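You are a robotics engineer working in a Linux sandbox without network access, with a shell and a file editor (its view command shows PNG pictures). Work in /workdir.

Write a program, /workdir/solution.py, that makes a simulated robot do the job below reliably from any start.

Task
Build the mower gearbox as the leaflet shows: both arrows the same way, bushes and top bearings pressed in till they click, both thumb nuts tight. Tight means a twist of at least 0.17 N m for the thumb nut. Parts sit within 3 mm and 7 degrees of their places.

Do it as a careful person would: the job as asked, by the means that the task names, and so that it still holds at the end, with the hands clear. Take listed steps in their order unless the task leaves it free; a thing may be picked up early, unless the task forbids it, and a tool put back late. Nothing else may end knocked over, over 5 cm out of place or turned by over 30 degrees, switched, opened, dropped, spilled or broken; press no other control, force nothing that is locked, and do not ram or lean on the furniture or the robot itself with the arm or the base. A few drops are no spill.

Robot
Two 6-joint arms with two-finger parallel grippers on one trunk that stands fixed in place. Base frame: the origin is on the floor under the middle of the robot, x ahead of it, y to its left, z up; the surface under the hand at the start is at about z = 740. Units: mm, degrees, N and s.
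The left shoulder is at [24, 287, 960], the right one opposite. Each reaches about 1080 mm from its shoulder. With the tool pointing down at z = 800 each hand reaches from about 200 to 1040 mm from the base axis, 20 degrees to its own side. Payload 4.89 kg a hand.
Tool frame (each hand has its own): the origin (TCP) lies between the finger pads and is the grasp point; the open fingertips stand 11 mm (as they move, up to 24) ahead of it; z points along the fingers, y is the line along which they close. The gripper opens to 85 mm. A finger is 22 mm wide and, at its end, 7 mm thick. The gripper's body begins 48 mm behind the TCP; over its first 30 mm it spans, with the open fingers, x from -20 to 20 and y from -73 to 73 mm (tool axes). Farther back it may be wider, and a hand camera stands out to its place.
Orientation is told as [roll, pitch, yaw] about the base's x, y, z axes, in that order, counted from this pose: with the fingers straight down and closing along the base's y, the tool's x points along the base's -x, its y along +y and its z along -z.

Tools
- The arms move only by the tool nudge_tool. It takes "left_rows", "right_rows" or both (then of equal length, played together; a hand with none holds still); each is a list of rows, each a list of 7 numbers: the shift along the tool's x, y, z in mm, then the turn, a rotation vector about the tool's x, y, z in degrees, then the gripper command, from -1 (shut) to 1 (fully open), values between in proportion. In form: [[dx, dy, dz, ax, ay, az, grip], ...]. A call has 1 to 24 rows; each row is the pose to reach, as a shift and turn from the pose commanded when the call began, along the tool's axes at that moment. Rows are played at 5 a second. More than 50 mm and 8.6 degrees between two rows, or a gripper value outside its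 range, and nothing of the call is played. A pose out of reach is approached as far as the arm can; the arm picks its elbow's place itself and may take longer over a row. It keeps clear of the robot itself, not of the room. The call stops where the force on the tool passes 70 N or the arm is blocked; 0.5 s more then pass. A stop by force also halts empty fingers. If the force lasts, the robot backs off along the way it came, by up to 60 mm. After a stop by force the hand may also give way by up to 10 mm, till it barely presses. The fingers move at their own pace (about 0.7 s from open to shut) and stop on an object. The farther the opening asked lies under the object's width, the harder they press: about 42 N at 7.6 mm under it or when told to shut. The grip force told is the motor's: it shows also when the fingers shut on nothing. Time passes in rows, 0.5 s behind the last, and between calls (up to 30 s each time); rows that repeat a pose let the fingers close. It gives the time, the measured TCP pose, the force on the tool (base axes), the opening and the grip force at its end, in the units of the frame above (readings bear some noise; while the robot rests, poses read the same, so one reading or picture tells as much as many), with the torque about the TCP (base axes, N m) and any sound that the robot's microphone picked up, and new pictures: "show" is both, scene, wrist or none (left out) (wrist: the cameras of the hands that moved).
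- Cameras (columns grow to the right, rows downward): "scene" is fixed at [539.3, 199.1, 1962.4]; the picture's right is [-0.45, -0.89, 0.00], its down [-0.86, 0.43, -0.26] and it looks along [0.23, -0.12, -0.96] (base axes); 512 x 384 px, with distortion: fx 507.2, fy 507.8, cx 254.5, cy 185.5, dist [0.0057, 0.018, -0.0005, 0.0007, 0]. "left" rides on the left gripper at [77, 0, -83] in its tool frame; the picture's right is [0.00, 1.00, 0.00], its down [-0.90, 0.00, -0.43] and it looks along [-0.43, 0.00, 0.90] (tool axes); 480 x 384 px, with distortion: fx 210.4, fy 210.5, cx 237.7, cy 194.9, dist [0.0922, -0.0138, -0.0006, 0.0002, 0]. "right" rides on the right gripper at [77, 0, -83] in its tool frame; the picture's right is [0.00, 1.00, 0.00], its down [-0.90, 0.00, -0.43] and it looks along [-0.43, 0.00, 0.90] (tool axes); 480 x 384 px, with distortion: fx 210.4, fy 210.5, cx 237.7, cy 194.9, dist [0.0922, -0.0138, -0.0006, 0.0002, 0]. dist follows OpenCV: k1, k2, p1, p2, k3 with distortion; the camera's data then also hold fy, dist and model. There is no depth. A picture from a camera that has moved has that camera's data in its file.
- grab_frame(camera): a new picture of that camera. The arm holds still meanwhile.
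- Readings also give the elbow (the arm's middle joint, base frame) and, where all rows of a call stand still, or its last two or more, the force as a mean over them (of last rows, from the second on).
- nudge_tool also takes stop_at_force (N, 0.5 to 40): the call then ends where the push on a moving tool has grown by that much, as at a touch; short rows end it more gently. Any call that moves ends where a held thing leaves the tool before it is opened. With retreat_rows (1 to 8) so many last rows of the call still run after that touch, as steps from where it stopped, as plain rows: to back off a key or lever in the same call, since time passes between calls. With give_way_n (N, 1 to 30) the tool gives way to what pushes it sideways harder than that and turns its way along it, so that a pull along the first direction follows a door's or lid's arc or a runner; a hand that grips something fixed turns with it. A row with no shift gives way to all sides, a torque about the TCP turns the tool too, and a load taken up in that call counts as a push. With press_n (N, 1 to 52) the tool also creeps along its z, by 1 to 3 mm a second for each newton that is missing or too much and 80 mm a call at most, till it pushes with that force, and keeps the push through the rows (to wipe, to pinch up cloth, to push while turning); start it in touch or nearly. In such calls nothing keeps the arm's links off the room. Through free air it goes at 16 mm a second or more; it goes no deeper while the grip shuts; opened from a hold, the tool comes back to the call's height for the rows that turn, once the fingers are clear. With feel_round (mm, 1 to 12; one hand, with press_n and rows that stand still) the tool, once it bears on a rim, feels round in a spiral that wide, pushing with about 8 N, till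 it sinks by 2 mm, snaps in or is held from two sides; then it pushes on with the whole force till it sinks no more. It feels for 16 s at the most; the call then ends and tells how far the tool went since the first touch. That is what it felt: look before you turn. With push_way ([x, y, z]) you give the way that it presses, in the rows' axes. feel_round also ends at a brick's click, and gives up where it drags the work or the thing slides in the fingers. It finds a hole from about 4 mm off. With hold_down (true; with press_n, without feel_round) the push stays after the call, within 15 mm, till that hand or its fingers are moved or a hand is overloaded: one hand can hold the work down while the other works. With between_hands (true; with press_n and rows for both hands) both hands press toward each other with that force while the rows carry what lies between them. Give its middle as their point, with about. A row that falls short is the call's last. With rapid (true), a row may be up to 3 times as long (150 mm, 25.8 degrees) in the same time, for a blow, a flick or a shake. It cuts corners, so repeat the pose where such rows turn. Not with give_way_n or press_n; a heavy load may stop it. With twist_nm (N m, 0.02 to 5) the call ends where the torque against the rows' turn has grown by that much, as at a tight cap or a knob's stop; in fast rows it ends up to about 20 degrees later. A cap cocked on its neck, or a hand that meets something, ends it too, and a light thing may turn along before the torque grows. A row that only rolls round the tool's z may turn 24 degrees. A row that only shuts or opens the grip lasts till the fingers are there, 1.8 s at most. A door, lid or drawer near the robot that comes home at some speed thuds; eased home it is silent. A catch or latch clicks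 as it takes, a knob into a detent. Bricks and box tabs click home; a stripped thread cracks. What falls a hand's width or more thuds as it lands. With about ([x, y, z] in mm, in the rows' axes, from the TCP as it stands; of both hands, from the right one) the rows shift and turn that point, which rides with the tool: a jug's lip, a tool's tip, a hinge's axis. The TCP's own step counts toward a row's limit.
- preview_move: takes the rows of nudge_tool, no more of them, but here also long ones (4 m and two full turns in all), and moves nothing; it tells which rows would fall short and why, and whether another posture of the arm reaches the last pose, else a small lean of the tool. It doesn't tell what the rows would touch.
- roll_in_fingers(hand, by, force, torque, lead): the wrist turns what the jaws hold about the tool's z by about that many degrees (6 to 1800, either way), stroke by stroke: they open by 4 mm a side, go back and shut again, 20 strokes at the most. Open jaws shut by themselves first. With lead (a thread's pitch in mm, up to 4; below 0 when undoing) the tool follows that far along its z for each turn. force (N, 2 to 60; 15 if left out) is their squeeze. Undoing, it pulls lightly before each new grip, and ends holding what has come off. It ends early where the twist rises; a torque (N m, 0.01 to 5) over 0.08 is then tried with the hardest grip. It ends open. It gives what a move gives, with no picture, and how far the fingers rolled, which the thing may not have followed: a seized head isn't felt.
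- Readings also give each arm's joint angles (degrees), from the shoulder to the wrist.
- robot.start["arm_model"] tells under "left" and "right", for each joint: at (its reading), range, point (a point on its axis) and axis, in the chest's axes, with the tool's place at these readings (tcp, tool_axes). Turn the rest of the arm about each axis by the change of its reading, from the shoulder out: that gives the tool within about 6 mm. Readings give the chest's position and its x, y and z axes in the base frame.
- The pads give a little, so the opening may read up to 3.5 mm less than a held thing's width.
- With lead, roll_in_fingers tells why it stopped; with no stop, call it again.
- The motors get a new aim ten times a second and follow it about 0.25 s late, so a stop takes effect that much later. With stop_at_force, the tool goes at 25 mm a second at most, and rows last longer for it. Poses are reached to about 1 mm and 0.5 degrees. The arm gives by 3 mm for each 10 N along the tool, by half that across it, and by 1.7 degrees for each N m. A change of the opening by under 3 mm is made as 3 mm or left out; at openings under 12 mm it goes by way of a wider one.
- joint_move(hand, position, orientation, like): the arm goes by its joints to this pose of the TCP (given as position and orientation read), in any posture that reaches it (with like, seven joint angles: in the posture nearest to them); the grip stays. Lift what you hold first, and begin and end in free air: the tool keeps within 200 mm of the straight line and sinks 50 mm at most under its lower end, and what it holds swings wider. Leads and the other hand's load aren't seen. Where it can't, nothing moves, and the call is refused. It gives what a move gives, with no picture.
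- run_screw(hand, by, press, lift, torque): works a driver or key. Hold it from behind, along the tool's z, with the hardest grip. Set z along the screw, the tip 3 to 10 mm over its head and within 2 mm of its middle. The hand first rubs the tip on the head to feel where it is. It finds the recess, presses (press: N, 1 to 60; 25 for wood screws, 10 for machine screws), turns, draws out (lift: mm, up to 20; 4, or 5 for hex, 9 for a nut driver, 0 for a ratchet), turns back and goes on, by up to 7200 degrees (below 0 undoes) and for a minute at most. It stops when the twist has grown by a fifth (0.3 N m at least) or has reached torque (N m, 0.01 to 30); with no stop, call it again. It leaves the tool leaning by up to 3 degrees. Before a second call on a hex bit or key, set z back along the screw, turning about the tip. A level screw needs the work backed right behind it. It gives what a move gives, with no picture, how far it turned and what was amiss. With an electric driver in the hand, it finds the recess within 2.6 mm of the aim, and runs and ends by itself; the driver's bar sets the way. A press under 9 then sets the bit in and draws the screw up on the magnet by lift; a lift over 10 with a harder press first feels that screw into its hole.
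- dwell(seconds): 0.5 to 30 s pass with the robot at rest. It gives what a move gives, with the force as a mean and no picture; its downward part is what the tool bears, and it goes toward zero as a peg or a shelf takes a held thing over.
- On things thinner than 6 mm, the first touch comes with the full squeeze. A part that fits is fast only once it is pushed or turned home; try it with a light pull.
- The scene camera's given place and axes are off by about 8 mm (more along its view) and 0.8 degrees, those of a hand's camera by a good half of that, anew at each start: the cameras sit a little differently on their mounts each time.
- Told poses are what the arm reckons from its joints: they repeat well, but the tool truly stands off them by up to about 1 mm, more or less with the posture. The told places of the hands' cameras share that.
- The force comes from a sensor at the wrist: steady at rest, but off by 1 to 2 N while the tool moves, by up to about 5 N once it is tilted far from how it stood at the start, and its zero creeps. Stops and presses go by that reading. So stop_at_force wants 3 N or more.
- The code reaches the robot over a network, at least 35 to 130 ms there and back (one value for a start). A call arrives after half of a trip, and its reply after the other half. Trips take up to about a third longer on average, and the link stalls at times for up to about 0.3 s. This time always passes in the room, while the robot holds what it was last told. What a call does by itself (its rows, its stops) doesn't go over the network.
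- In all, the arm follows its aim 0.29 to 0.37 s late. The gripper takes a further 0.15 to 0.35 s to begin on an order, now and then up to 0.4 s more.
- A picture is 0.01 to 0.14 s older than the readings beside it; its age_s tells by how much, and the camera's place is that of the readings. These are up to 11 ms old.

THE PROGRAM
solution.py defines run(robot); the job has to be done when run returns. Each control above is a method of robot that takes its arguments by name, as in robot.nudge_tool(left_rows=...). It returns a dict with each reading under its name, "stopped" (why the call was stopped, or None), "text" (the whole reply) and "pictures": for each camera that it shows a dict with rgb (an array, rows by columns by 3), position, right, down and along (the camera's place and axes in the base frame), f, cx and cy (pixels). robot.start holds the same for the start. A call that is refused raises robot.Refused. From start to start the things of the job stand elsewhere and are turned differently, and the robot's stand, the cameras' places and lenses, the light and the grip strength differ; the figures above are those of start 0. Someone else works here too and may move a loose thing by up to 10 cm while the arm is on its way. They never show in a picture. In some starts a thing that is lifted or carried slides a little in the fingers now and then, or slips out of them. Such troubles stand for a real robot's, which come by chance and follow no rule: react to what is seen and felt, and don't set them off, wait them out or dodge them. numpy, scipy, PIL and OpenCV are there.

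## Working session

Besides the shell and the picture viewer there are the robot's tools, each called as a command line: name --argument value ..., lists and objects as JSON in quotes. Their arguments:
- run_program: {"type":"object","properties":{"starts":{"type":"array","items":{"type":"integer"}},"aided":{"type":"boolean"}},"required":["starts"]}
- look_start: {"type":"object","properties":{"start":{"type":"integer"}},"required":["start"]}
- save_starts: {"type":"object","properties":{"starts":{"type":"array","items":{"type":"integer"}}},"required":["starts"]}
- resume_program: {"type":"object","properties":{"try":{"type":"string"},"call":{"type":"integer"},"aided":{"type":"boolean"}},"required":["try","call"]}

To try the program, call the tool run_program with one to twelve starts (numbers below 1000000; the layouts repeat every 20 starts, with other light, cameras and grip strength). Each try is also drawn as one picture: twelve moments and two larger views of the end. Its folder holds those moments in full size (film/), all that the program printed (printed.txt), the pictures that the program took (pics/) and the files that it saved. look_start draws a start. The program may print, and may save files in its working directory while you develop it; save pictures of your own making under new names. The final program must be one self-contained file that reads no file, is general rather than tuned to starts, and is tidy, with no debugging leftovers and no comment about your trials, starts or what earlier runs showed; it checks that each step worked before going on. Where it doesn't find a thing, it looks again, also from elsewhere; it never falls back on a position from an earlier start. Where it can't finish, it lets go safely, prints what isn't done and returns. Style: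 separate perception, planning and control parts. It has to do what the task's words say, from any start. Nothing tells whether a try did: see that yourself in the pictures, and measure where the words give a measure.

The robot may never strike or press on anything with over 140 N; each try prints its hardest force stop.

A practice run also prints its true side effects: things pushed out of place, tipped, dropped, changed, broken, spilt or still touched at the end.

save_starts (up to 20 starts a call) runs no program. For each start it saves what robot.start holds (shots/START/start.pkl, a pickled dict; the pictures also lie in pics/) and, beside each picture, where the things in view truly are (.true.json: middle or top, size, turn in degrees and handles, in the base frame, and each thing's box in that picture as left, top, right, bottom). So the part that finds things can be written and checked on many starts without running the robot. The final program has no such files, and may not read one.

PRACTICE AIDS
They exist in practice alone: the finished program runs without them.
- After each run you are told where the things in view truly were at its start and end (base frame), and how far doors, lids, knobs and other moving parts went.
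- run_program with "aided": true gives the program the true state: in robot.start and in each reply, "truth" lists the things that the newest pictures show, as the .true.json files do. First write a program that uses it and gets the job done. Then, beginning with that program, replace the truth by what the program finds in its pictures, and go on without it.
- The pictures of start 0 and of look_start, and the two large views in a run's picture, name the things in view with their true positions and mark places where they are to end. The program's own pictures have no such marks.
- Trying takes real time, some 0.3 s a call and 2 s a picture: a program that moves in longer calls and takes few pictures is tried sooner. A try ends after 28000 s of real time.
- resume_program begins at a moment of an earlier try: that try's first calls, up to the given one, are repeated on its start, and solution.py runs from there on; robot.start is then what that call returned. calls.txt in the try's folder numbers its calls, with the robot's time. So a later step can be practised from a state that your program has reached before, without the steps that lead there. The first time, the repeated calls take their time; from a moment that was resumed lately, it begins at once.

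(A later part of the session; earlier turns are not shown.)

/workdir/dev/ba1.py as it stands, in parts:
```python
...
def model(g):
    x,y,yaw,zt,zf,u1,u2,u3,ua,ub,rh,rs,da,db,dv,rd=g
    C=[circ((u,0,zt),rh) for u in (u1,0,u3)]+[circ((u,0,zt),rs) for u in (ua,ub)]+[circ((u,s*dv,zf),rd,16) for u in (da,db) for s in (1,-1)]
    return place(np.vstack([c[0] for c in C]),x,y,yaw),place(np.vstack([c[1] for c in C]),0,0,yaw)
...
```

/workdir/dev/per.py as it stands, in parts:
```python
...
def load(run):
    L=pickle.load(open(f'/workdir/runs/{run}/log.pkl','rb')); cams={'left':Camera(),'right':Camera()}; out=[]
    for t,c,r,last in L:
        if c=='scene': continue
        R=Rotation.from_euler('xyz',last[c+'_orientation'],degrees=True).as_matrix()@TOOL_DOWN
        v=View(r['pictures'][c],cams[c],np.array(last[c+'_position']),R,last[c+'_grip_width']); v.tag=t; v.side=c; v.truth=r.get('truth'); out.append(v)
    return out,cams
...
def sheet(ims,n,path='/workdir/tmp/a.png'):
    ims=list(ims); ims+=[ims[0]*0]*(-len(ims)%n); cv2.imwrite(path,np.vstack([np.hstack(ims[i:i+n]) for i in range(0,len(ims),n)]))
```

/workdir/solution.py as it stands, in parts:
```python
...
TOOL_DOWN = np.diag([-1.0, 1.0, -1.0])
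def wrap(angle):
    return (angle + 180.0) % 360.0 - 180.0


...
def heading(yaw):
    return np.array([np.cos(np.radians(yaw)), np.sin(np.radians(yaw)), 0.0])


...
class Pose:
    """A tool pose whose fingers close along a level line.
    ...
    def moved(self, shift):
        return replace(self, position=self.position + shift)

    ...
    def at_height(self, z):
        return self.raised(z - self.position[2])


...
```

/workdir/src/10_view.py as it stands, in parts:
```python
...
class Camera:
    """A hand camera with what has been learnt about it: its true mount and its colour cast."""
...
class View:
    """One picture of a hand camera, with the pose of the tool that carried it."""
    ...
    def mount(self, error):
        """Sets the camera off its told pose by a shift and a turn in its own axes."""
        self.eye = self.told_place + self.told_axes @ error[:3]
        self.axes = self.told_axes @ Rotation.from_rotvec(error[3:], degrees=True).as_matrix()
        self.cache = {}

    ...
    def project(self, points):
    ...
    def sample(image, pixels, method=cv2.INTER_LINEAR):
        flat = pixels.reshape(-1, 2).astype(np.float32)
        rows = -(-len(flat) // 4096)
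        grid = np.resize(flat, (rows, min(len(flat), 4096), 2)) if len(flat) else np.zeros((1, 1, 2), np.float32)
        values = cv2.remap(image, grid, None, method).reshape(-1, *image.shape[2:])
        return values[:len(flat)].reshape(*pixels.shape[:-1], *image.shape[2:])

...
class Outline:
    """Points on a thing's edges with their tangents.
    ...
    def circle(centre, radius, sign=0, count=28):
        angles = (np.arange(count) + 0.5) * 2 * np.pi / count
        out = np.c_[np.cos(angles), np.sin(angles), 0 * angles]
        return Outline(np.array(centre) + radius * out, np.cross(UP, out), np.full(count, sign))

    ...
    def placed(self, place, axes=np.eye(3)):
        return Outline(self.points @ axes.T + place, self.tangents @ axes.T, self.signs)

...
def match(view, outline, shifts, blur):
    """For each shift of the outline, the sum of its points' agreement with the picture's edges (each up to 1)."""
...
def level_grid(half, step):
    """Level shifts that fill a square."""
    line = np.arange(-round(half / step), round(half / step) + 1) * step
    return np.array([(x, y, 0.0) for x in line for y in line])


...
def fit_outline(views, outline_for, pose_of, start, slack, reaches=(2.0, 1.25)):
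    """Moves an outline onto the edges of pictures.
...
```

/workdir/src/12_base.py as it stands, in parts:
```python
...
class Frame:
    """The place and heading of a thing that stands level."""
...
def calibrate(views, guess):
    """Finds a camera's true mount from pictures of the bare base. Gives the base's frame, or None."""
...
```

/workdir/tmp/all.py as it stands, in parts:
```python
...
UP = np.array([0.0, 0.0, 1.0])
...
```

```bash
cd /workdir && cat dev/reach.py dev/xlib.py; ls start0/pics; python3 -c "
import json
d=json.load(open('shots/0/pics/000_scene.true.json')) if True else None
print(json.dumps(d)[:3000])
"; ls shots/0 shots/0/pics
```

```text
import sys,json; sys.path.insert(0,'dev')
from xlib import *
def ik(h,p,R):
    s=1 if h=='left' else -1; S=np.array([60,420*s,960.]); z=R[:,2]; W=p-242*z; d=W-S
    az=np.arctan2(d[1],d[0])+np.arcsin(134*s/np.hypot(d[0],d[1])); er=np.array([np.cos(az),np.sin(az),0]); n=np.array([-er[1],er[0],0])
    u=np.cross(z,n); u/=np.linalg.norm(u); P=d-100*u; c=((P@er)**2+P[2]**2-425**2-392**2)/(2*425*392)
    return np.degrees(np.arccos(np.clip(c,-1,1))),np.degrees(az)
def mintilt(h,xy,zs,yaws=None,m=22):
    for t in range(0,60,2):
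        az=ik(h,np.array([*xy,800.]),ori())[1]
        for y in (yaws if yaws is not None else [az-8*(1 if h=='left' else -1)]):
            if all(ik(h,np.array([*xy,z]),ori(y,t))[0]>m for z in zs): return t
    return 99
if __name__=='__main__':
  print(ik('left',np.array([539.5,151.3,1051.7]),ori()),ik('right',np.array([634.3,-295.9,1034.1]),ori()))
  for s in range(20):
    T={}
    for c in ['scene','left','right']:
        for t in json.load(open(f'/workdir/shots/{s}/pics/000_{c}.true.json'))['things']: T[(t['name'],tuple(t['centre']))]=t
    T=list(T.values()); b=[t for t in T if t['name']=='gearbox base'][0]; c=[t for t in T if t['name']=='gearbox cover'][0]
    a=np.radians(b['yaw']+180); e=np.array([np.cos(a),np.sin(a)]); o=np.array(b['centre'][:2])+6*e
    st={h:[mintilt(h,o+u*e,(780,870)) for u in (86,43,0,-43,-98)] for h in ('left','right')}
    cv={h:(mintilt(h,c['centre'][:2],(800,900),[c['yaw'],c['yaw']+180]),mintilt(h,b['centre'][:2],(820,920),[b['yaw'],b['yaw']+180])) for h in ('left','right')}
    far=[(t['name'],m) for t in T if 'gearbox' not in t['name'] for m in [min(mintilt(h,t['centre'][:2],(770,850)) for h in ('left','right'))] if m>0]
    print(s,'L',st['left'],'R',st['right'],'cover',cv['left'],cv['right'],far)
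import numpy as np, cv2, pickle, time
from scipy.spatial.transform import Rotation as Rot
np.set_printoptions(suppress=True, precision=2, linewidth=200)
R0 = np.diag([-1.0, 1.0, -1.0])
def rot_of(rpy): return Rot.from_euler('xyz', rpy, degrees=True).as_matrix() @ R0
def rpy_of(R): return Rot.from_matrix(R @ R0).as_euler('xyz', degrees=True)
def ori(yaw=0, tilt=0):
    return Rot.from_euler('z', yaw, degrees=True).as_matrix() @ Rot.from_euler('y', -tilt, degrees=True).as_matrix() @ R0
class X:
    def __init__(s, robot):
        s.r = robot; s.last = robot.start; s.grip = {'left': 1.0, 'right': 1.0}; s.log = []
    def pose(s, h): return np.array(s.last[h + '_position'], float), rot_of(s.last[h + '_orientation'])
    def call(s, name, **kw):
        r = getattr(s.r, name)(**kw)
        if 'left_position' in r: s.last = r
        return r
    def move(s, h, p, R=None, grip=None, step=40, astep=8, hold=0, **kw):
        p0, Ra = s.pose(h)
        if R is None: R = Ra
        if grip is not None: s.grip[h] = grip
        p = np.array(p, float)
        d = p - p0; w = Rot.from_matrix(Ra.T @ R).as_rotvec(degrees=True)
        n = int(max(1, np.ceil(np.linalg.norm(d) / step), np.ceil(np.linalg.norm(w) / astep)))
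        if n + hold > 24:
            f = 20 / n
            s.move(h, p0 + d * f, Ra @ Rot.from_rotvec(w * f, degrees=True).as_matrix(), step=step, astep=astep)
            return s.move(h, p, R, step=step, astep=astep, hold=hold, **kw)
        rows = [[*(Ra.T @ d * k / n), *(w * k / n), s.grip[h]] for k in range(1, n + 1)]
        rows += [rows[-1]] * hold
        rows = [[float(v) for v in r] for r in rows]
        r = s.call('nudge_tool', **{h + '_rows': rows}, **kw)
        p1, R1 = s.pose(h)
        print('move', h, p, '->', p1 - p, Rot.from_matrix(R1 @ R.T).as_rotvec(degrees=True), 'F', r[h + '_wrist_force'], 'w', r[h + '_grip_width'], r[h + '_grasp_force'], 'q', r[h + '_joint angles'], r['stopped'], 't', r['clock'])
        return r
    def snap(s, cam, tag):
        r = s.call('grab_frame', camera=cam)
        s.log.append((tag, cam, r, dict(s.last)))
        return r
    def look(s, h, target, dist, yaw=0, tilt=0, tag=''):
        R = ori(yaw, tilt)
        along = R @ np.array([-0.43, 0, 0.903])
        p = np.array(target) - along * dist - R @ np.array([77, 0, -83.])
        s.move(h, p, R, hold=1)
        return s.snap(h, tag)
    def save(s): pickle.dump(s.log, open('log.pkl', 'wb'))
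def ray(pic, u, v):
    K = np.array([[pic['f'], 0, pic['cx']], [0, pic['fy'], pic['cy']], [0, 0, 1]])
    x, y = cv2.undistortPoints(np.array([[[u, v]]], float), K, np.array(pic['dist'], float))[0, 0]
    return x * np.array(pic['right']) + y * np.array(pic['down']) + np.array(pic['along'])
def onplane(pic, u, v, z):
    d = ray(pic, u, v); o = np.array(pic['position']); return o + d * (z - o[2]) / d[2]
000_left.json
000_left.png
000_right.json
000_right.png
000_scene.json
000_scene.png
{"time_s": 0.0, "things": [{"name": "gearbox base", "centre": [877.0, -93.0, 783.0], "size": [244.0, 100.0, 87.0], "yaw": 3.0, "tilt": 0, "foot_top_z": [740.0, 827.0], "box": [255, 99, 333, 193]}, {"name": "long shaft", "centre": [873.0, 214.0, 793.0], "size": [10.0, 10.0, 94.0], "yaw": -61.0, "tilt": 0, "foot_top_z": [746.0, 840.0], "box": [177, 185, 185, 198]}, {"name": "short shaft", "centre": [893.0, 179.0, 783.0], "size": [10.0, 10.0, 74.0], "yaw": -61.0, "tilt": 0, "foot_top_z": [746.0, 820.0], "box": [189, 175, 195, 185]}, {"name": "short shaft", "centre": [912.0, 144.0, 783.0], "size": [10.0, 10.0, 74.0], "yaw": -61.0, "tilt": 0, "foot_top_z": [746.0, 820.0], "box": [199, 161, 204, 171]}, {"name": "gear spacer", "centre": [620.0, 157.0, 746.0], "size": [18.0, 17.0, 12.0], "yaw": -111.0, "tilt": 0, "foot_top_z": [740.0, 752.0], "box": [246, 276, 254, 285]}, {"name": "large gear", "centre": [759.0, 596.0, 752.0], "size": [59.0, 60.0, 23.0], "yaw": -103.0, "tilt": 0, "foot_top_z": [740.0, 763.0], "box": [40, 298, 67, 324]}, {"name": "double gear", "centre": [717.0, 454.0, 756.0], "size": [60.0, 59.0, 32.0], "yaw": 126.0, "tilt": 0, "foot_top_z": [740.0, 772.0], "box": [103, 287, 129, 313]}, {"name": "small gear", "centre": [634.0, 340.0, 750.0], "size": [34.0, 34.0, 20.0], "yaw": 124.0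, "tilt": 0, "foot_top_z": [740.0, 760.0], "box": [169, 303, 184, 318]}, {"name": "gearbox cover", "centre": [918.0, -306.0, 768.0], "size": [212.0, 80.0, 56.0], "yaw": 166.0, "tilt": 0, "foot_top_z": [740.0, 796.0], "box": [335, 51, 387, 136]}, {"name": "hollow dowel", "centre": [719.0, 308.0, 751.0], "size": [12.0, 12.0, 22.0], "yaw": -96.0, "tilt": 0, "foot_top_z": [740.0, 762.0], "box": [171, 268, 177, 274]}, {"name": "hollow dowel", "centre": [979.0, 263.0, 751.0], "size": [12.0, 12.0, 22.0], "yaw": -133.0, "tilt": 0, "foot_top_z": [740.0, 762.0], "box": [145, 165, 151, 171]}, {"name": "belt pulley", "centre": [744.0, -326.0, 751.0], "size": [50.0, 50.0, 23.0], "yaw": -168.0, "tilt": 0, "foot_top_z": [740.0, 763.0], "box": [390, 140, 411, 161]}, {"name": "bronze bush", "centre": [916.0, 6.0, 749.0], "size": [22.0, 21.0, 18.0], "yaw": -116.0, "tilt": 0, "foot_top_z": [740.0, 758.0], "box": [248, 142, 256, 151]}, {"name": "bronze bush", "centre": [645.0, 90.0, 749.0], "size": [22.0, 21.0, 18.0], "yaw": 92.0, "tilt": 0, "foot_top_z": [740.0, 758.0], "box": [266, 253, 275, 263]}, {"name": "bronze bush", "centre": [741.0, 119.0, 749.0], "size": [22.0, 21.0, 18.0], "yaw": 80.0, "tilt": 0, "foot_top_z": [740.0, 758.0], "box": [238, 223, 247, 232]}, {"name": "top bearing", "centre": [736.0, -237.0, 748.0], "size": [25.0, 24.0, 16.0], "yaw": 147.0, "tilt": 0, "foot_top_z": [740.0, 756.0], "box": [366, 162, 377, 173]}]}
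shots/0:
pics
start.pkl

shots/0/pics:
000_left.json
000_left.png
000_left.true.json
000_right.json
000_right.png
000_right.true.json
000_scene.json
000_scene.png
000_scene.true.json
```

View /workdir/start0/pics/000_scene.png

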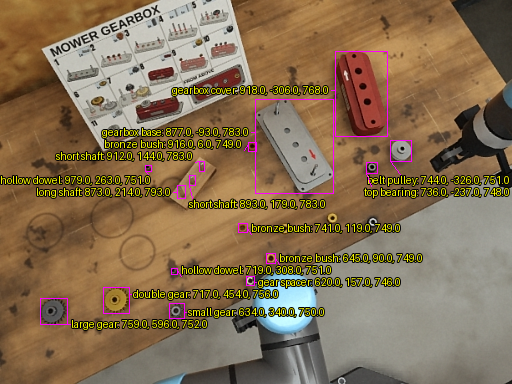

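```bash
cd /workdir && cat > tmp/v1.py <<'E'
exec(open('/workdir/dev/per.py').read())
for run in ('003_start0','004_start0'):
    L=pickle.load(open(f'/workdir/runs/{run}/log.pkl','rb'))
    print(run,[(i,t,c) for i,(t,c,r,l) in enumerate(L)])
E
python3 tmp/v1.py; cat dev/x2.py | head -60
```

```text
003_start0 [(0, 'a', 'left'), (1, 'leaf', 'left'), (2, 'leaf', 'left'), (3, 'leaf', 'left'), (4, 'leaf', 'left'), (5, 'leaf', 'left'), (6, 'leaf', 'left'), (7, 'large', 'left'), (8, 'double', 'left'), (9, 'small', 'left'), (10, 'dowel', 'left'), (11, 'spacer', 'left'), (12, 'bush', 'left'), (13, 'nut', 'left'), (14, 'rack', 'left'), (15, 'pulley', 'right'), (16, 'bearing', 'right'), (17, 'cover', 'right'), (18, 'base', 'right'), (19, 'base', 'right')]
004_start0 [(0, 'base', 'right'), (1, 'base', 'right'), (2, 'base', 'right'), (3, 'base', 'right'), (4, 'base', 'right'), (5, 'base', 'right'), (6, 'base', 'right'), (7, 'base', 'right'), (8, 'base', 'right'), (9, 'base', 'right'), (10, 'base', 'right'), (11, 'base', 'right'), (12, 'cover', 'right'), (13, 'cover', 'right'), (14, 'cover', 'right'), (15, 'cover', 'right'), (16, 'cover', 'right'), (17, 'pulley', 'right'), (18, 'pulley', 'right'), (19, 'pulley', 'right'), (20, 'bearing', 'right'), (21, 'bearing', 'right'), (22, 'bearing', 'right'), (23, 'nut', 'right'), (24, 'nut', 'right'), (25, 'nut', 'right'), (26, 'finger', 'right'), (27, 'finger', 'right'), (28, 'finger', 'right'), (29, 'finger', 'right'), (30, 'finger', 'right'), (31, 'hand', 'left'), (32, 'hand', 'left'), (33, 'hand', 'left'), (34, 'hand', 'left'), (35, 'stud', 'right')]
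def run(robot):
    x = X(robot)
    # small moves
    P = np.array([780., -60, 900]); 
    x.move('left', [600, 450, 1000], ori(0, 0))
    for k in range(4): x.move('right', P, ori(0, 0), hold=0)
    r = x.call('dwell', seconds=1); print(r['right_position'], r['right_orientation'])
    for d in ([0.3, 0, 0], [0.6, 0, 0], [0.9, 0, 0], [0.9, .3, 0], [0.9, .6, 0], [0.6, .6, 0], [0.3, .6, 0], [0, 0, -10], [0, 0, -10], [0, 0, -20], [0, 0, -30]):
        x.move('right', P + d)
    # calibration views of the base
    C = np.array([850, -93, 760.])
    for yaw, dist, tilt in [(0, 200, 0), (60, 200, 0), (120, 200, 0), (170, 200, 0), (90, 170, 0), (30, 170, 0), (-45, 200, 0), (-90, 200, 0), (-140, 200, 0), (-60, 250, -15), (0, 200, 15), (90, 200, -20)]:
        x.look('right', C, dist, yaw=yaw, tilt=tilt, tag='base')
    x.move('right', [780, -200, 950], ori(0, 0))
    for yaw, dist, tilt in [(0, 190, 0), (60, 190, 0), (90, 190, 15), (-60, 190, 0), (-100, 190, 15)]:
        x.look('right', [905, -306, 785], dist, yaw=yaw, tilt=tilt, tag='cover')
    x.move('right', [700, -200, 900], ori(0, 0))
    for name, c in [('pulley', [744, -326, 751]), ('bearing', [736, -237, 750]), ('nut', [676, -80, 750])]:
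        for yaw, dist, tilt in [(0, 135, 0), (60, 150, 20), (-40, 140, -20)]:
            x.look('right', c, dist, yaw=yaw, tilt=tilt, tag=name)
        x.move('right', [700, -200, 900], ori(0, 0))
    # fingers
    x.move('right', [700, -450, 800], ori(0, 0))
    for g in (1, 0.5, 0, -0.5, -1):
        x.move('right', [700, -450, 790], ori(0, 0), grip=g, hold=6)
        x.snap('right', 'finger')
        x.move('right', [700, -450, 772])
        r = x.move('right', [700, -450, 740], stop_at_force=4, step=2)
        print(r['text'] if g == 1 else r['right_position'])
        r = x.call('dwell', seconds=0.5); print(r['right_position'], r['right_wrist_force'])
    x.move('right', [700, -450, 900], grip=1)
    # one gripper seen by the other
    x.move('right', [650, -150, 950], ori(0, 0))
    x.look('left', [620, -150, 1020], 300, yaw=-90, tilt=55, tag='hand')
    x.move('right', [650, -150, 950], ori(90, 0)); x.snap('left', 'hand')
    x.move('right', [650, -150, 950], ori(90, 0), grip=-0.4, hold=5); x.snap('left', 'hand')
    x.move('right', [650, -150, 950], ori(-90, 0), grip=-0.4); x.snap('left', 'hand')
    x.move('left', [600, 450, 1000], ori(0, 0))
    # is the base loose?
    x.move('right', [789, -97, 880], ori(0, 0), grip=0)
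    x.move('right', [789, -97, 820])
    x.move('right', [789, -97, 820], grip=-1, hold=6)
    x.snap('right', 'stud')
    r = x.move('right', [769, -97, 820], step=2, stop_at_force=25)
    print(r['text'], r['truth'][0])
    x.move('right', x.pose('right')[0], grip=0, hold=5)
    x.move('right', [769, -97, 900])
    x.save()
```

```bash
cd /workdir && cat > tmp/v1.py <<'E'
exec(open('/workdir/dev/per.py').read())
ims=[]
for run,idx in (('003_start0',[7,8,9,10,11,12,13]),('004_start0',[17,18,19,20,21,22,23,24,25])):
    L=pickle.load(open(f'/workdir/runs/{run}/log.pkl','rb'))
    for i in idx:
        t,c,r,l=L[i]; im=r['pictures'][c]['rgb'][:,:,::-1]
        ims.append(cv2.resize(im[195-65:195+65,238-65:238+65],None,fx=2.5,fy=2.5,interpolation=cv2.INTER_CUBIC))
sheet(ims,4)
E
python3 tmp/v1.py
```

```text
(no output)
```

View /workdir/tmp/a.png

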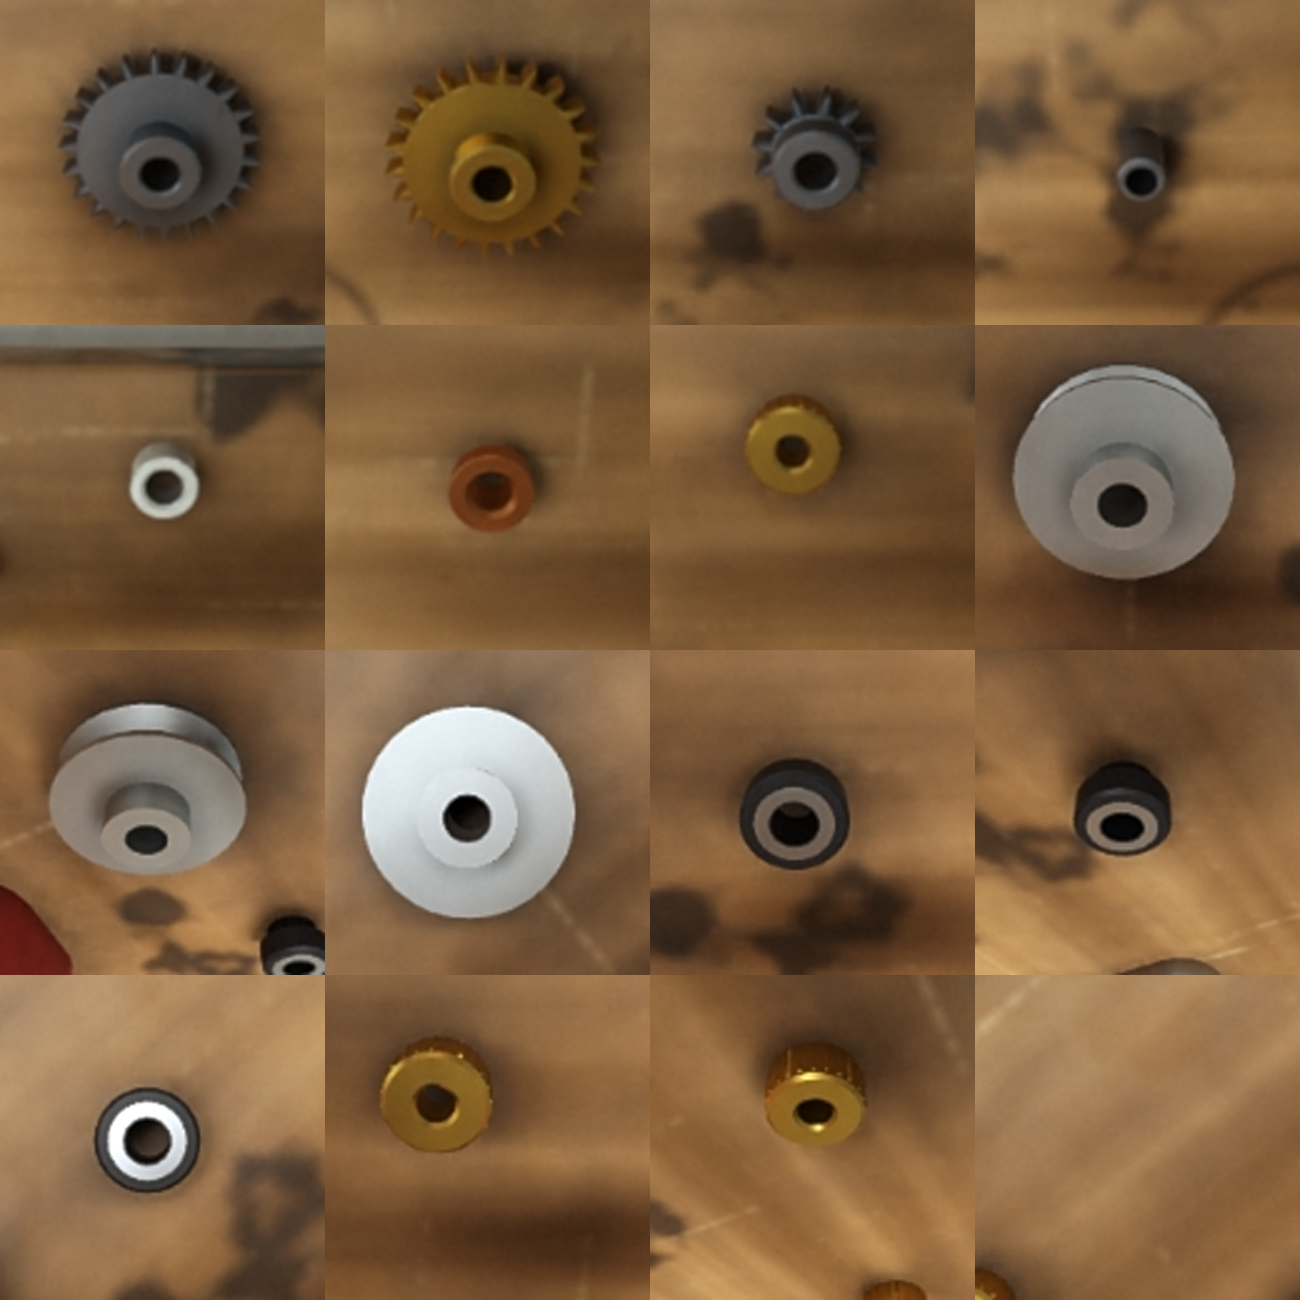

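```bash
cd /workdir && python3 dev/reach.py; python3 - <<'E'
import json
for s in range(20):
    T={}
    for c in ['scene','left','right']:
        for t in json.load(open(f'/workdir/shots/{s}/pics/000_{c}.true.json'))['things']: T[(t['name'],tuple(t['centre']))]=t
    T=list(T.values()); b=[t for t in T if t['name']=='gearbox base'][0]; c=[t for t in T if t['name']=='gearbox cover'][0]
    l=[t for t in T if t['name']=='long shaft'][0]
    print(s,'base',b['centre'][:2],b['yaw'],'cover',c['centre'][:2],c['yaw'],'long',l['centre'][:2],l['yaw'],len(T))
E
```

```text
(np.float64(96.09589116683486), np.float64(-15.154885513155968)) (np.float64(91.98110611473138), np.float64(-0.9895820566097736))
0 L [0, 8, 16, 24, 40] R [0, 0, 0, 4, 18] cover (99, 22) (0, 0) [('hollow dowel', 8), ('bronze bush', 12)]
1 L [0, 0, 0, 2, 10] R [0, 0, 0, 0, 0] cover (99, 0) (0, 0) [('long shaft', 18), ('short shaft', 24), ('short shaft', 32), ('hollow dowel', 32), ('bronze bush', 4)]
2 L [24, 22, 22, 22, 24] R [0, 4, 12, 20, 34] cover (99, 99) (0, 20) [('double gear', 24)]
3 L [0, 0, 2, 8, 14] R [6, 0, 0, 0, 0] cover (99, 12) (0, 0) [('short shaft', 2), ('short shaft', 2), ('bronze bush', 16)]
4 L [16, 14, 14, 12, 12] R [28, 18, 8, 0, 0] cover (99, 99) (0, 10) [('bronze bush', 10)]
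5 L [12, 4, 0, 0, 0] R [10, 2, 0, 0, 0] cover (99, 0) (0, 0) [('short shaft', 2), ('short shaft', 4), ('gear spacer', 26), ('large gear', 6), ('small gear', 20)]
6 L [0, 0, 2, 10, 18] R [0, 0, 0, 0, 0] cover (99, 8) (0, 0) [('long shaft', 6), ('short shaft', 4), ('short shaft', 2), ('hollow dowel', 22), ('bronze bush', 18)]
7 L [0, 0, 0, 0, 0] R [0, 0, 0, 0, 2] cover (99, 0) (12, 0) [('bronze bush', 6)]
8 L [0, 0, 0, 0, 2] R [10, 6, 0, 0, 0] cover (99, 0) (0, 4) [('gear spacer', 8), ('bronze bush', 24)]
9 L [34, 24, 14, 8, 0] R [0, 0, 0, 0, 0] cover (99, 22) (18, 0) [('large gear', 6), ('hollow dowel', 4), ('top bearing', 22)]
10 L [0, 0, 0, 0, 0] R [18, 12, 6, 2, 0] cover (58, 0) (99, 16) [('large gear', 6)]
11 L [0, 0, 0, 0, 0] R [0, 0, 0, 0, 0] cover (99, 0) (0, 0) [('hollow dowel', 2), ('bronze bush', 8)]
12 L [0, 6, 16, 28, 52] R [2, 4, 8, 12, 20] cover (99, 20) (0, 26) [('short shaft', 4)]
13 L [6, 0, 0, 0, 0] R [0, 0, 0, 0, 0] cover (99, 0) (0, 0) [('hollow dowel', 32), ('bronze bush', 2), ('bronze bush', 26)]
14 L [0, 0, 0, 4, 10] R [20, 14, 8, 4, 0] cover (99, 8) (0, 20) [('bronze bush', 24), ('top bearing', 2)]
15 L [0, 0, 6, 12, 22] R [0, 0, 0, 0, 0] cover (99, 14) (0, 0) [('short shaft', 2), ('hollow dowel', 6), ('hollow dowel', 2), ('bronze bush', 12), ('top bearing', 18)]
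16 L [36, 24, 12, 4, 0] R [2, 0, 0, 0, 0] cover (99, 14) (0, 0) [('short shaft', 2), ('hollow dowel', 12), ('top bearing', 30)]
17 L [0, 0, 0, 0, 0] R [2, 0, 0, 0, 0] cover (99, 0) (0, 0) [('large gear', 28), ('bronze bush', 8)]
18 L [0, 0, 0, 0, 2] R [14, 8, 2, 0, 0] cover (99, 0) (6, 8) [('small gear', 20), ('hollow dowel', 8), ('bronze bush', 14)]
19 L [24, 14, 4, 0, 0] R [20, 12, 4, 0, 0] cover (99, 6) (18, 6) [('gear spacer', 2), ('bronze bush', 2)]
0 base [877.0, -93.0] 3.0 cover [918.0, -306.0] 166.0 long [873.0, 214.0] -61.0 16
1 base [816.0, -38.0] -87.0 cover [812.0, -407.0] 66.0 long [1012.0, 208.0] -68.0 16
2 base [932.0, -42.0] 62.0 cover [949.0, -367.0] -67.0 long [930.0, 230.0] -97.0 16
3 base [844.0, -40.0] -95.0 cover [927.0, -311.0] -90.0 long [941.0, 252.0] -95.0 16
4 base [898.0, -29.0] -123.0 cover [867.0, -327.0] -1.0 long [895.0, 229.0] -80.0 16
5 base [814.0, -8.0] 179.0 cover [828.0, -316.0] 92.0 long [920.0, 190.0] -90.0 16
6 base [838.0, -52.0] -79.0 cover [933.0, -335.0] 115.0 long [955.0, 204.0] -118.0 16
7 base [770.0, 81.0] -38.0 cover [979.0, -221.0] -10.0 long [914.0, 445.0] -85.0 16
8 base [822.0, 45.0] -87.0 cover [940.0, -306.0] -68.0 long [886.0, 313.0] -111.0 16
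9 base [819.0, -157.0] -176.0 cover [967.0, -412.0] -78.0 long [824.0, 90.0] -71.0 16
10 base [832.0, 83.0] -87.0 cover [948.0, -2.0] 92.0 long [902.0, 388.0] -91.0 16
11 base [718.0, 4.0] 173.0 cover [909.0, -395.0] 110.0 long [852.0, 286.0] -130.0 16
12 base [912.0, -39.0] -41.0 cover [940.0, -348.0] 126.0 long [921.0, 330.0] -62.0 16
13 base [760.0, -94.0] 88.0 cover [922.0, -415.0] 26.0 long [874.0, 190.0] -110.0 16
14 base [870.0, 33.0] -91.0 cover [942.0, -335.0] 144.0 long [919.0, 283.0] -113.0 16
15 base [839.0, -74.0] -83.0 cover [864.0, -372.0] -83.0 long [905.0, 203.0] -81.0 16
16 base [857.0, -84.0] 135.0 cover [846.0, -346.0] 61.0 long [927.0, 283.0] -83.0 16
17 base [741.0, 47.0] 180.0 cover [823.0, -345.0] -22.0 long [918.0, 241.0] -96.0 16
18 base [830.0, 50.0] -90.0 cover [942.0, -216.0] 134.0 long [896.0, 365.0] -91.0 16
19 base [862.0, -3.0] 172.0 cover [998.0, -250.0] -20.0 long [817.0, 271.0] -68.0 16
```

```bash
cd /workdir && cat > src/20_reach.py <<'E'
# ----------------------------------------------------------------------------------------------
# Planning: reach and room
# ----------------------------------------------------------------------------------------------

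EYE_IN_TOOL = np.array([77.0, 0.0, -83.0])


class Reach:
    """What one arm reaches in its working posture, from the lengths of its links."""

    def __init__(self, model, chest):
        point, axis = np.array(model['point']) + chest, np.array(model['axis'])
        self.shoulder = point[0]
        self.upper = np.linalg.norm(np.cross(point[3] - point[1], axis[1]))
        self.fore = np.linalg.norm(np.cross(point[4] - point[3], axis[1]))
        self.offset = (point[6] - point[0]) @ axis[1]
        self.wrist = abs((point[6] - point[5]) @ axis[5])
        self.hand = abs((np.array(model['tcp']) + chest - point[5]) @ axis[6])

    def solve(self, pose):
        """The elbow's bend, the wrist's roll and the arm's azimuth."""
        axes = pose.axes
        out = pose.position - self.hand * axes[:, 2] - self.shoulder
        azimuth = np.degrees(np.arctan2(out[1], out[0]) - np.arcsin(np.clip(self.offset / np.hypot(out[0], out[1]), -1, 1)))
        across = heading(azimuth + 90)
        link = np.cross(axes[:, 2], across)
        link /= np.linalg.norm(link)
        span = out - self.wrist * link - self.offset * across
        bend = (span @ span - self.upper ** 2 - self.fore ** 2) / (2 * self.upper * self.fore)
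        return np.degrees(np.arccos(np.clip(bend, -1, 1))), np.degrees(np.arctan2(-axes[:, 1] @ link, -axes[:, 0] @ link)), azimuth

    def azimuth(self, point):
        return self.solve(Pose(point))[2]

    def holds(self, pose, bend=20.0):
        elbow, roll, _ = self.solve(pose)
        return bend <= elbow <= 135 and abs(roll) <= 168

    def unwound(self, pose):
        """The same pose, with its yaw counted as the wrist has to roll."""
        azimuth = self.solve(pose)[2]
        return replace(pose, yaw=azimuth + wrap(pose.yaw - azimuth))

    def nearest(self, pose, bend=16.0):
        """The pose, drawn towards the shoulder till the arm reaches it."""
        inward = (self.shoulder - pose.position) * [1, 1, 0]
        step = 3 * inward / np.linalg.norm(inward)
        for _ in range(150):
            if self.solve(pose)[0] >= bend:
                break
            pose = pose.moved(step)
        return pose


def eye_at(place, yaw, tilt):
    """The tool pose that brings the camera to a place."""
    turned = Pose(np.array(place, float), yaw, tilt)
    return turned.moved(-turned.axes @ EYE_IN_TOOL)


def sighting(target, distance, yaw, tilt, slant=20.0):
    """The tool pose whose camera sees a target from so far, along a ray that slants so much from the fingers."""
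    ray = Pose(target, yaw, tilt).axes @ [-np.sin(np.radians(slant)), 0, np.cos(np.radians(slant))]
    return eye_at(target - distance * ray, yaw, tilt)


E
cat > src/30_arm.py <<'E'
# ----------------------------------------------------------------------------------------------
# Control: one arm
# ----------------------------------------------------------------------------------------------

FULL_OPENING = 85.0


class Setback(Exception):
    """A step went wrong in a way that another attempt may mend."""


class Arm:
    """Moves one arm. It keeps track of the pose last commanded, from which the robot counts each call's rows."""

    def __init__(self, robot, side):
        self.robot, self.side = robot, side
        self.outward = 1 if side == 'left' else -1
        self.reach = Reach(robot.start['arm_model'][side], np.array(robot.start['chest position']))
        self.camera = Camera()
        self.opening = FULL_OPENING
        self.read(robot.start)
        self.aim_where_it_is()

    def read(self, reply):
        self.reply = reply
        self.position = np.array(reply[f'{self.side}_position'], float)
        self.axes = Rotation.from_euler('xyz', reply[f'{self.side}_orientation'], degrees=True).as_matrix() @ TOOL_DOWN
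        self.force = np.array(reply[f'{self.side}_wrist_force'], float)
        self.width = reply[f'{self.side}_grip_width']

    def aim_where_it_is(self):
        self.aim, self.arrivals = (self.position, self.axes), 1

    def refine_aim(self, pose):
        """Averages out what is left of the doubt about the commanded pose since the last stop."""
        self.arrivals = min(self.arrivals + 1, 8)
        turn = Rotation.from_matrix(self.axes @ pose.axes.T).as_rotvec() / self.arrivals
        self.aim = pose.position + (self.position - pose.position) / self.arrivals, Rotation.from_rotvec(turn).as_matrix() @ pose.axes

    @property
    def pose(self):
        place, axes = self.aim
        yaw = np.degrees(np.arctan2(-axes[0, 1], axes[1, 1]))
        return self.reach.unwound(Pose(place, yaw, np.degrees(np.arctan2(axes[:, 2] @ heading(yaw), -axes[2, 2]))))

    def row(self, pose):
        place, axes = self.aim
        turn = Rotation.from_matrix(axes.T @ pose.axes).as_rotvec(degrees=True)
        return [float(value) for value in (*axes.T @ (pose.position - place), *turn, 2 * self.opening / FULL_OPENING - 1)]

    def follow(self, poses, **options):
        """Plays the poses as rows and tells whether the last was reached."""
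        for first in range(0, len(poses), 24):
            chunk = poses[first:first + 24]
            self.read(self.robot.nudge_tool(**{f'{self.side}_rows': [self.row(pose) for pose in chunk]}, **options))
            if self.reply['stopped'] or 'press_n' in options or np.linalg.norm(self.position - chunk[-1].position) > 4:
                self.aim_where_it_is()
                return False
            self.refine_aim(chunk[-1])
        return True

    def line(self, start, goal, step, turn=8.0):
        goal = self.reach.unwound(goal)
        shift, swing, lean = goal.position - start.position, goal.yaw - start.yaw, goal.tilt - start.tilt
        count = int(np.ceil(max(np.linalg.norm(shift) / step, np.hypot(swing, lean) / turn, 1e-6)))
        return [Pose(start.position + shift * t, start.yaw + swing * t, start.tilt + lean * t) for t in np.arange(1, count + 1) / count]

    def move(self, goal, step=30.0, **options):
        return self.follow(self.line(self.pose, goal, step), **options)

    def travel(self, goal, height, step=70.0):
        """Goes up to a height, across and down to the goal."""
        poses = [self.pose]
        if poses[-1].position[2] < height - 2:
            poses += self.line(poses[-1], poses[-1].at_height(height), 45)
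            poses += poses[-1:]
        poses += self.line(poses[-1], goal.at_height(max(height, goal.position[2])), step, 20)
        if goal.position[2] < height - 2:
            poses += poses[-1:] + self.line(poses[-1], goal, 40)
        poses = [self.reach.nearest(pose) for pose in poses[1:]]
        if not self.follow(poses + poses[-1:], rapid=True):
            raise Setback(f'the {self.side} arm was held up on its way')

    def set_opening(self, opening):
        self.opening = float(np.clip(opening, 0, FULL_OPENING))
        self.follow([self.pose] * 2)

    def look(self):
        picture = self.robot.grab_frame(camera=self.side)['pictures'][self.side]
        return View(picture, self.camera, self.position, self.axes, self.width)


E
cat > dev/log.py <<'E'
import pickle, time
np.set_printoptions(suppress=True, precision=2, linewidth=200)
LOG = []
TAG = ['']
_look = Arm.look
def _logged(self, tag=None):
    r = self.robot.grab_frame(camera=self.side)
    LOG.append((tag or TAG[0], self.side, r, self.reply))
    v = View(r['pictures'][self.side], self.camera, self.position, self.axes, self.width)
    v.number = len(LOG) - 1
    return v
Arm.look = _logged
def save(): pickle.dump(LOG, open('log.pkl', 'wb'))
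E
cat > dev/c2.py <<'E'
def calib_poses(arm, C):
    az = arm.reach.azimuth(C); out = []
    for roll, side in ((-155, 1), (-155, -1), (-80, -1), (-80, 1), (0, 1), (0, -1), (80, -1), (80, 1), (155, 1), (155, -1)):
        yaw = az + arm.outward * roll
        tilt = -20 if abs(roll) > 100 else 0
        q = sighting(C, 230, yaw, tilt, 22).moved(70 * side * heading(yaw + 90))
        out.append(arm.reach.nearest(q.at_height(max(q.position[2], 880)), 22))
    return out
def run(robot):
    arms = {h: Arm(robot, h) for h in ('left', 'right')}
    park = lambda a: a.travel(Pose(np.array([560., 520 * a.outward, 1000])), 882)
    T = robot.start['truth']
    b = [t for t in T if t['name'] == 'gearbox base'][0]
    for a in arms.values(): park(a)
    for h, names in (('left', ['large gear', 'double gear', 'small gear', 'hollow dowel', 'gear spacer', 'bronze bush', 'long shaft']), ('right', ['belt pulley', 'top bearing', 'nut'])):
        a = arms[h]
        for q in calib_poses(a, np.array([*b['centre'][:2], 758.])):
            a.travel(q, 882); a.look('calib')
        for n in names:
            c = [t['centre'] for t in T if t['name'] == n] or [[705, 33, 748]]
            C = np.array(min(c, key=lambda p: p[0]), float)
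            az = a.reach.azimuth(C)
            shaft = n == 'long shaft'
            if shaft: C = np.array([893, 179, 790.])
            for yaw, tilt, d in ((0, 0, 135), (0, 30, 150), (70, 25, 150), (-70, 25, 150), (140, -15, 130)):
                q = sighting(C, d + 50 * shaft, az + yaw, tilt, 20)
                if shaft: q = q.at_height(max(q.position[2], 870))
                a.travel(a.reach.nearest(q, 22), 870 if shaft else 830); a.look(n)
            a.travel(a.pose.at_height(880), 880)
        park(a)
    save()
E
cat > dev/b.sh <<'E'
#!/bin/bash
# b.sh script.py : solution = src/0*-3* + dev/log.py + script
cd /workdir; cat src/[0-3]*.py dev/log.py "$@" > solution.py; python3 -m py_compile solution.py
E
chmod +x dev/b.sh; dev/b.sh dev/c2.py; python3 - <<'E'
exec(open('/workdir/dev/per.py').read())
s=pickle.load(open('/workdir/shots/0/start.pkl','rb'))
for h in ('left','right'):
    r=Reach(s['arm_model'][h],np.array(s['chest position'])); print(vars(r), r.solve(Pose(np.array(s[h+'_position']))))
E
```

```text
{'shoulder': array([ 60. , 419.9, 960. ]), 'upper': np.float64(425.0016092797405), 'fore': np.float64(392.0117100316334), 'offset': np.float64(-134.00379999999998), 'wrist': np.float64(100.07268999999998), 'hand': np.float64(242.0885299999999)} (np.float64(96.10586739644793), np.float64(15.144101831876316), np.float64(-15.144101831876313))
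{'shoulder': array([  60. , -420.1,  960. ]), 'upper': np.float64(425.00611146486807), 'fore': np.float64(391.97586960961826), 'offset': np.float64(133.95408), 'wrist': np.float64(100.0006), 'hand': np.float64(242.12053999999992)} (np.float64(91.96054831564591), np.float64(0.9749693247489694), np.float64(-0.9749693247489643))
```

run_program --starts '[0]' --aided true

```text
start 0: the program ran to its end; ended at 224 s after 154 calls; force stops 0; side effects: none; picture: runs/007_start0/film.png
truly, at the start (base frame, mm): gearbox base middle [877.0, -93.0, 783.0], turned 3.0 degrees; long shaft middle [873.0, 214.0, 793.0], turned -61.0 degrees; short shaft middle [893.0, 179.0, 783.0], turned -61.0 degrees; short shaft middle [912.0, 144.0, 783.0], turned -61.0 degrees; gear spacer middle [620.0, 157.0, 746.0], turned -111.0 degrees; large gear middle [759.0, 596.0, 752.0], turned -103.0 degrees; double gear middle [717.0, 454.0, 756.0], turned 126.0 degrees; small gear middle [634.0, 340.0, 750.0], turned 124.0 degrees; gearbox cover middle [918.0, -306.0, 768.0], turned 166.0 degrees; hollow dowel middle [719.0, 308.0, 751.0], turned -96.0 degrees; hollow dowel middle [979.0, 263.0, 751.0], turned -133.0 degrees; belt pulley middle [744.0, -326.0, 751.0], turned -168.0 degrees; bronze bush middle [916.0, 6.0, 749.0], turned -116.0 degrees; bronze bush middle [645.0, 90.0, 749.0], turned 92.0 degrees; bronze bush middle [741.0, 119.0, 749.0], turned 80.0 degrees; top bearing middle [736.0, -237.0, 748.0], turned 147.0 degrees
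truly, at the end (base frame, mm): gearbox base middle [877.0, -93.0, 783.0], turned 3.0 degrees; long shaft middle [873.0, 214.0, 793.0], turned -61.0 degrees; short shaft middle [893.0, 179.0, 783.0], turned -61.0 degrees; short shaft middle [912.0, 144.0, 783.0], turned -61.0 degrees; gear spacer middle [620.0, 157.0, 746.0], turned -111.0 degrees; large gear middle [759.0, 596.0, 752.0], turned -103.0 degrees; double gear middle [717.0, 454.0, 756.0], turned 126.0 degrees; small gear middle [634.0, 340.0, 750.0], turned 124.0 degrees; gearbox cover middle [918.0, -306.0, 768.0], turned 166.0 degrees; hollow dowel middle [719.0, 308.0, 751.0], turned -96.0 degrees; hollow dowel middle [979.0, 263.0, 751.0], turned -133.0 degrees; belt pulley middle [744.0, -326.0, 751.0], turned -168.0 degrees; bronze bush middle [916.0, 6.0, 749.0], turned -116.0 degrees; bronze bush middle [645.0, 90.0, 749.0], turned 92.0 degrees; bronze bush middle [741.0, 119.0, 749.0], turned 80.0 degrees; top bearing middle [736.0, -237.0, 748.0], turned 147.0 degrees
```

```bash
cd /workdir && cat > tmp/v2.py <<'E'
exec(open('/workdir/dev/per.py').read())
V,cams=load('007_start0')
for h in ('left','right'):
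    vs=[v for v in V if v.side==h and v.tag=='calib']; t=time.time()
    b=calibrate(vs,Frame(np.array([871,-93,740.]),183)); print(h,b,cams[h].error,time.time()-t)
    for v in V:
        if v.side==h: v.mount(cams[h].error)
pickle.dump({h:c.error for h,c in cams.items()},open('tmp/err0.pkl','wb'))
ims=[]
for v in V:
    if v.tag=='calib': continue
    ims.append(cv2.resize(v.rgb[175-50:175+50,238-50:238+50,::-1],None,fx=2.2,fy=2.2,interpolation=cv2.INTER_CUBIC))
sheet([ims[i] for i in range(len(ims)) if i%5 in (1,2,4)],6)
E
python3 tmp/v2.py
```

```text
left Frame(place=array([871.24, -93.61, 739.41]), yaw=np.float64(182.50693593167662)) [-0.59  0.84 -1.69 -0.   -0.02 -0.12] 3.1577107906341553
right Frame(place=array([871.18, -92.93, 740.34]), yaw=np.float64(182.537525426303)) [ 4.93  0.3  12.24 -0.08 -0.38 -0.41] 3.047898769378662
```

View /workdir/tmp/a.png

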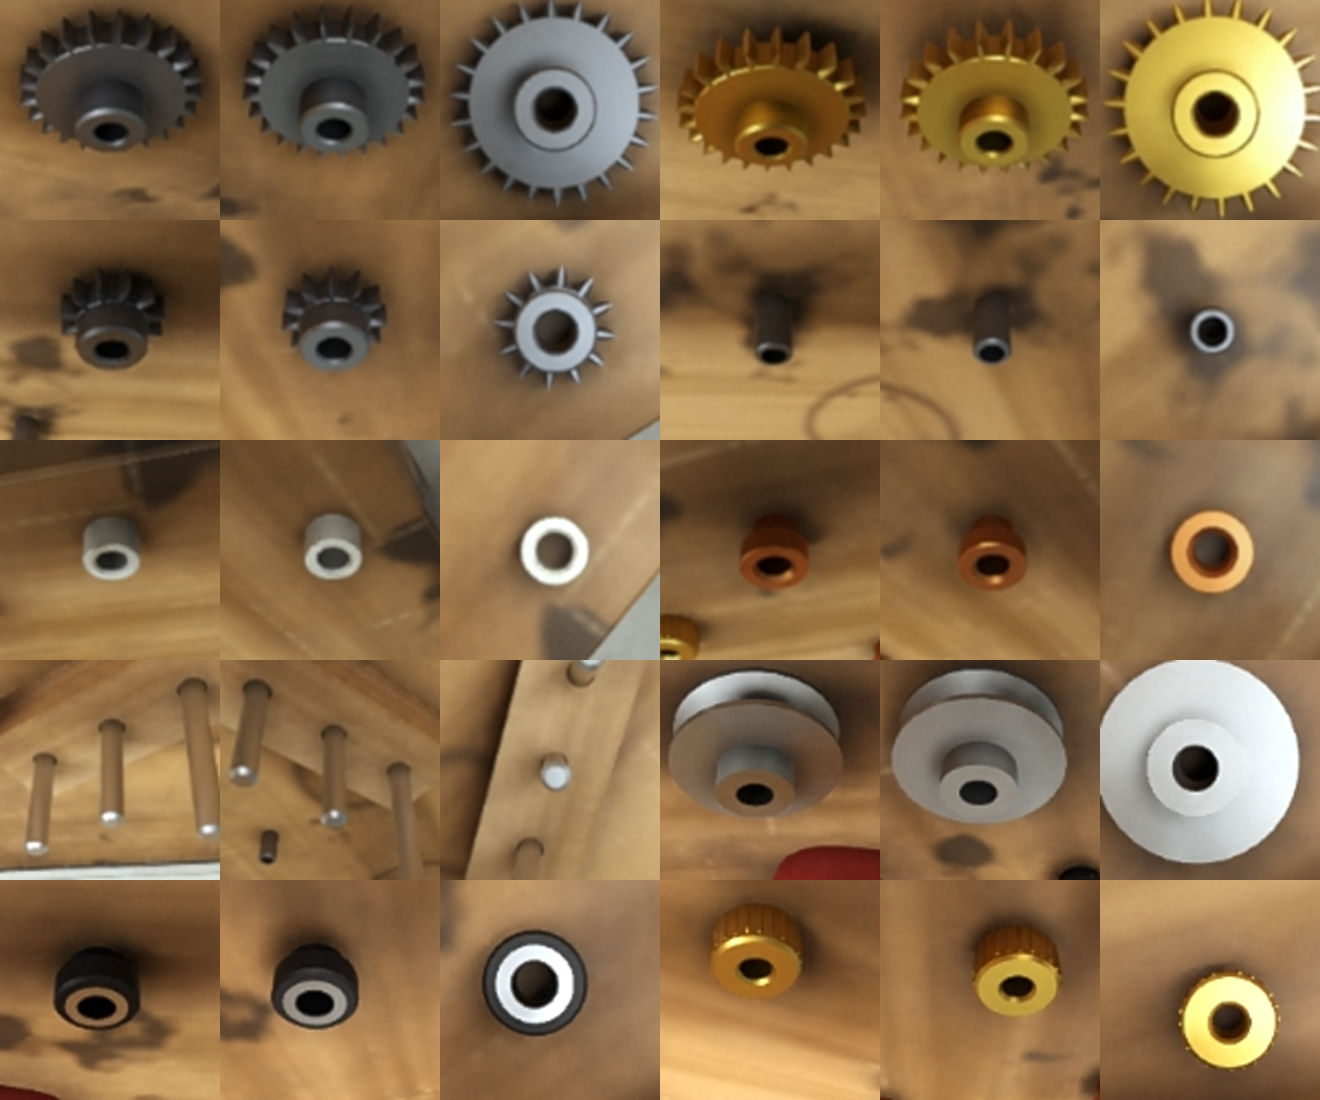

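```bash
cd /workdir && cat > tmp/v3.py <<'E'
exec(open('/workdir/dev/per.py').read())
V,cams=load('007_start0')
E=pickle.load(open('tmp/err0.pkl','rb'))
for h in cams: cams[h].error=E[h]
for v in V: v.mount(v.camera.error)
P={'large gear':(759,596,23),'double gear':(717,454,32),'small gear':(634,340,20),'hollow dowel':(719,308,22),'gear spacer':(620,157,12),'bronze bush':(645,90,18),'belt pulley':(744,-326,23),'top bearing':(736,-237,16),'nut':(705,33,14)}
ims=[]
for n,(x,y,h) in P.items():
    vs=[v for v in V if v.tag==n]
    r=4.3 if n in('nut','hollow dowel') else 5.5
    o=Outline.circle((0,0,0),r,1,32)
    sh=level_grid(6,.5); sc=sum(match(v,o.placed(np.array([x,y,740.+h])),sh,1.0) for v in vs); c=np.array([x,y,740.+h])+sh[sc.argmax()]
    f=fit_outline(vs,lambda v,_:o,lambda p:(p[:3],np.eye(3)*p[3]),[*c,1],[5,5,5,1]); c=f.values[:3]
    print(n,c,'bore',r*f.values[3],f.share)
    # side-on rectification through the axis
    for v in (vs[1],vs[2]):
        w=(v.eye-c)*[1,1,0]; w/=np.linalg.norm(w); s=np.cross(UP,w); R=33 if 'gear' in n and 'spacer' not in n and 'small' not in n or 'pulley' in n else 22
        # picture plane: s horizontally, height vertically along the axis
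        a=np.linspace(-R,R,330); z=np.linspace(h/2+R*1.3,h/2-R*1.3,330)
        pts=np.array([c[0],c[1],740])+a[None,:,None]*s+z[:,None,None]*UP
        im=v.sample(v.rgb,v.project(pts),cv2.INTER_CUBIC)[:,:,::-1].copy()
        im=np.clip((im/255.)**0.7*255,0,255).astype(np.uint8)
        for zz in range(0,35,5):
            row=int((z[0]-zz)/(z[0]-z[-1])*329); cv2.line(im,(0,row),(25,row),(255,0,0)); cv2.line(im,(305,row),(330,row),(255,0,0)); cv2.putText(im,str(zz),(0,row-1),0,.35,(255,0,0))
        for aa in range(-30,31,5):
            col=int((aa+R)/(2*R)*329); cv2.line(im,(col,315),(col,330),(255,0,0))
        ims.append(im)
sheet(ims,5)
E
python3 tmp/v3.py
```

```text
large gear [758.91 595.   761.77] bore 5.342640067231309 0.71875
double gear [716.49 452.88 770.75] bore 5.330366810497031 0.69375
small gear [633.31 339.11 759.04] bore 5.404003571096599 0.70625
hollow dowel [719.04 307.4  761.63] bore 3.8881144500876914 0.875
gear spacer [619.68 156.12 750.76] bore 5.107082257787442 0.98125
bronze bush [644.34  89.13 757.43] bore 5.9239301043508075 0.45625
belt pulley [ 743.31 -326.29  763.5 ] bore 5.199092332760557 0.83125
top bearing [ 736.14 -237.07  756.66] bore 5.533736484295641 0.9875
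nut [704.83  36.91 753.13] bore 3.520926989451582 0.15
```

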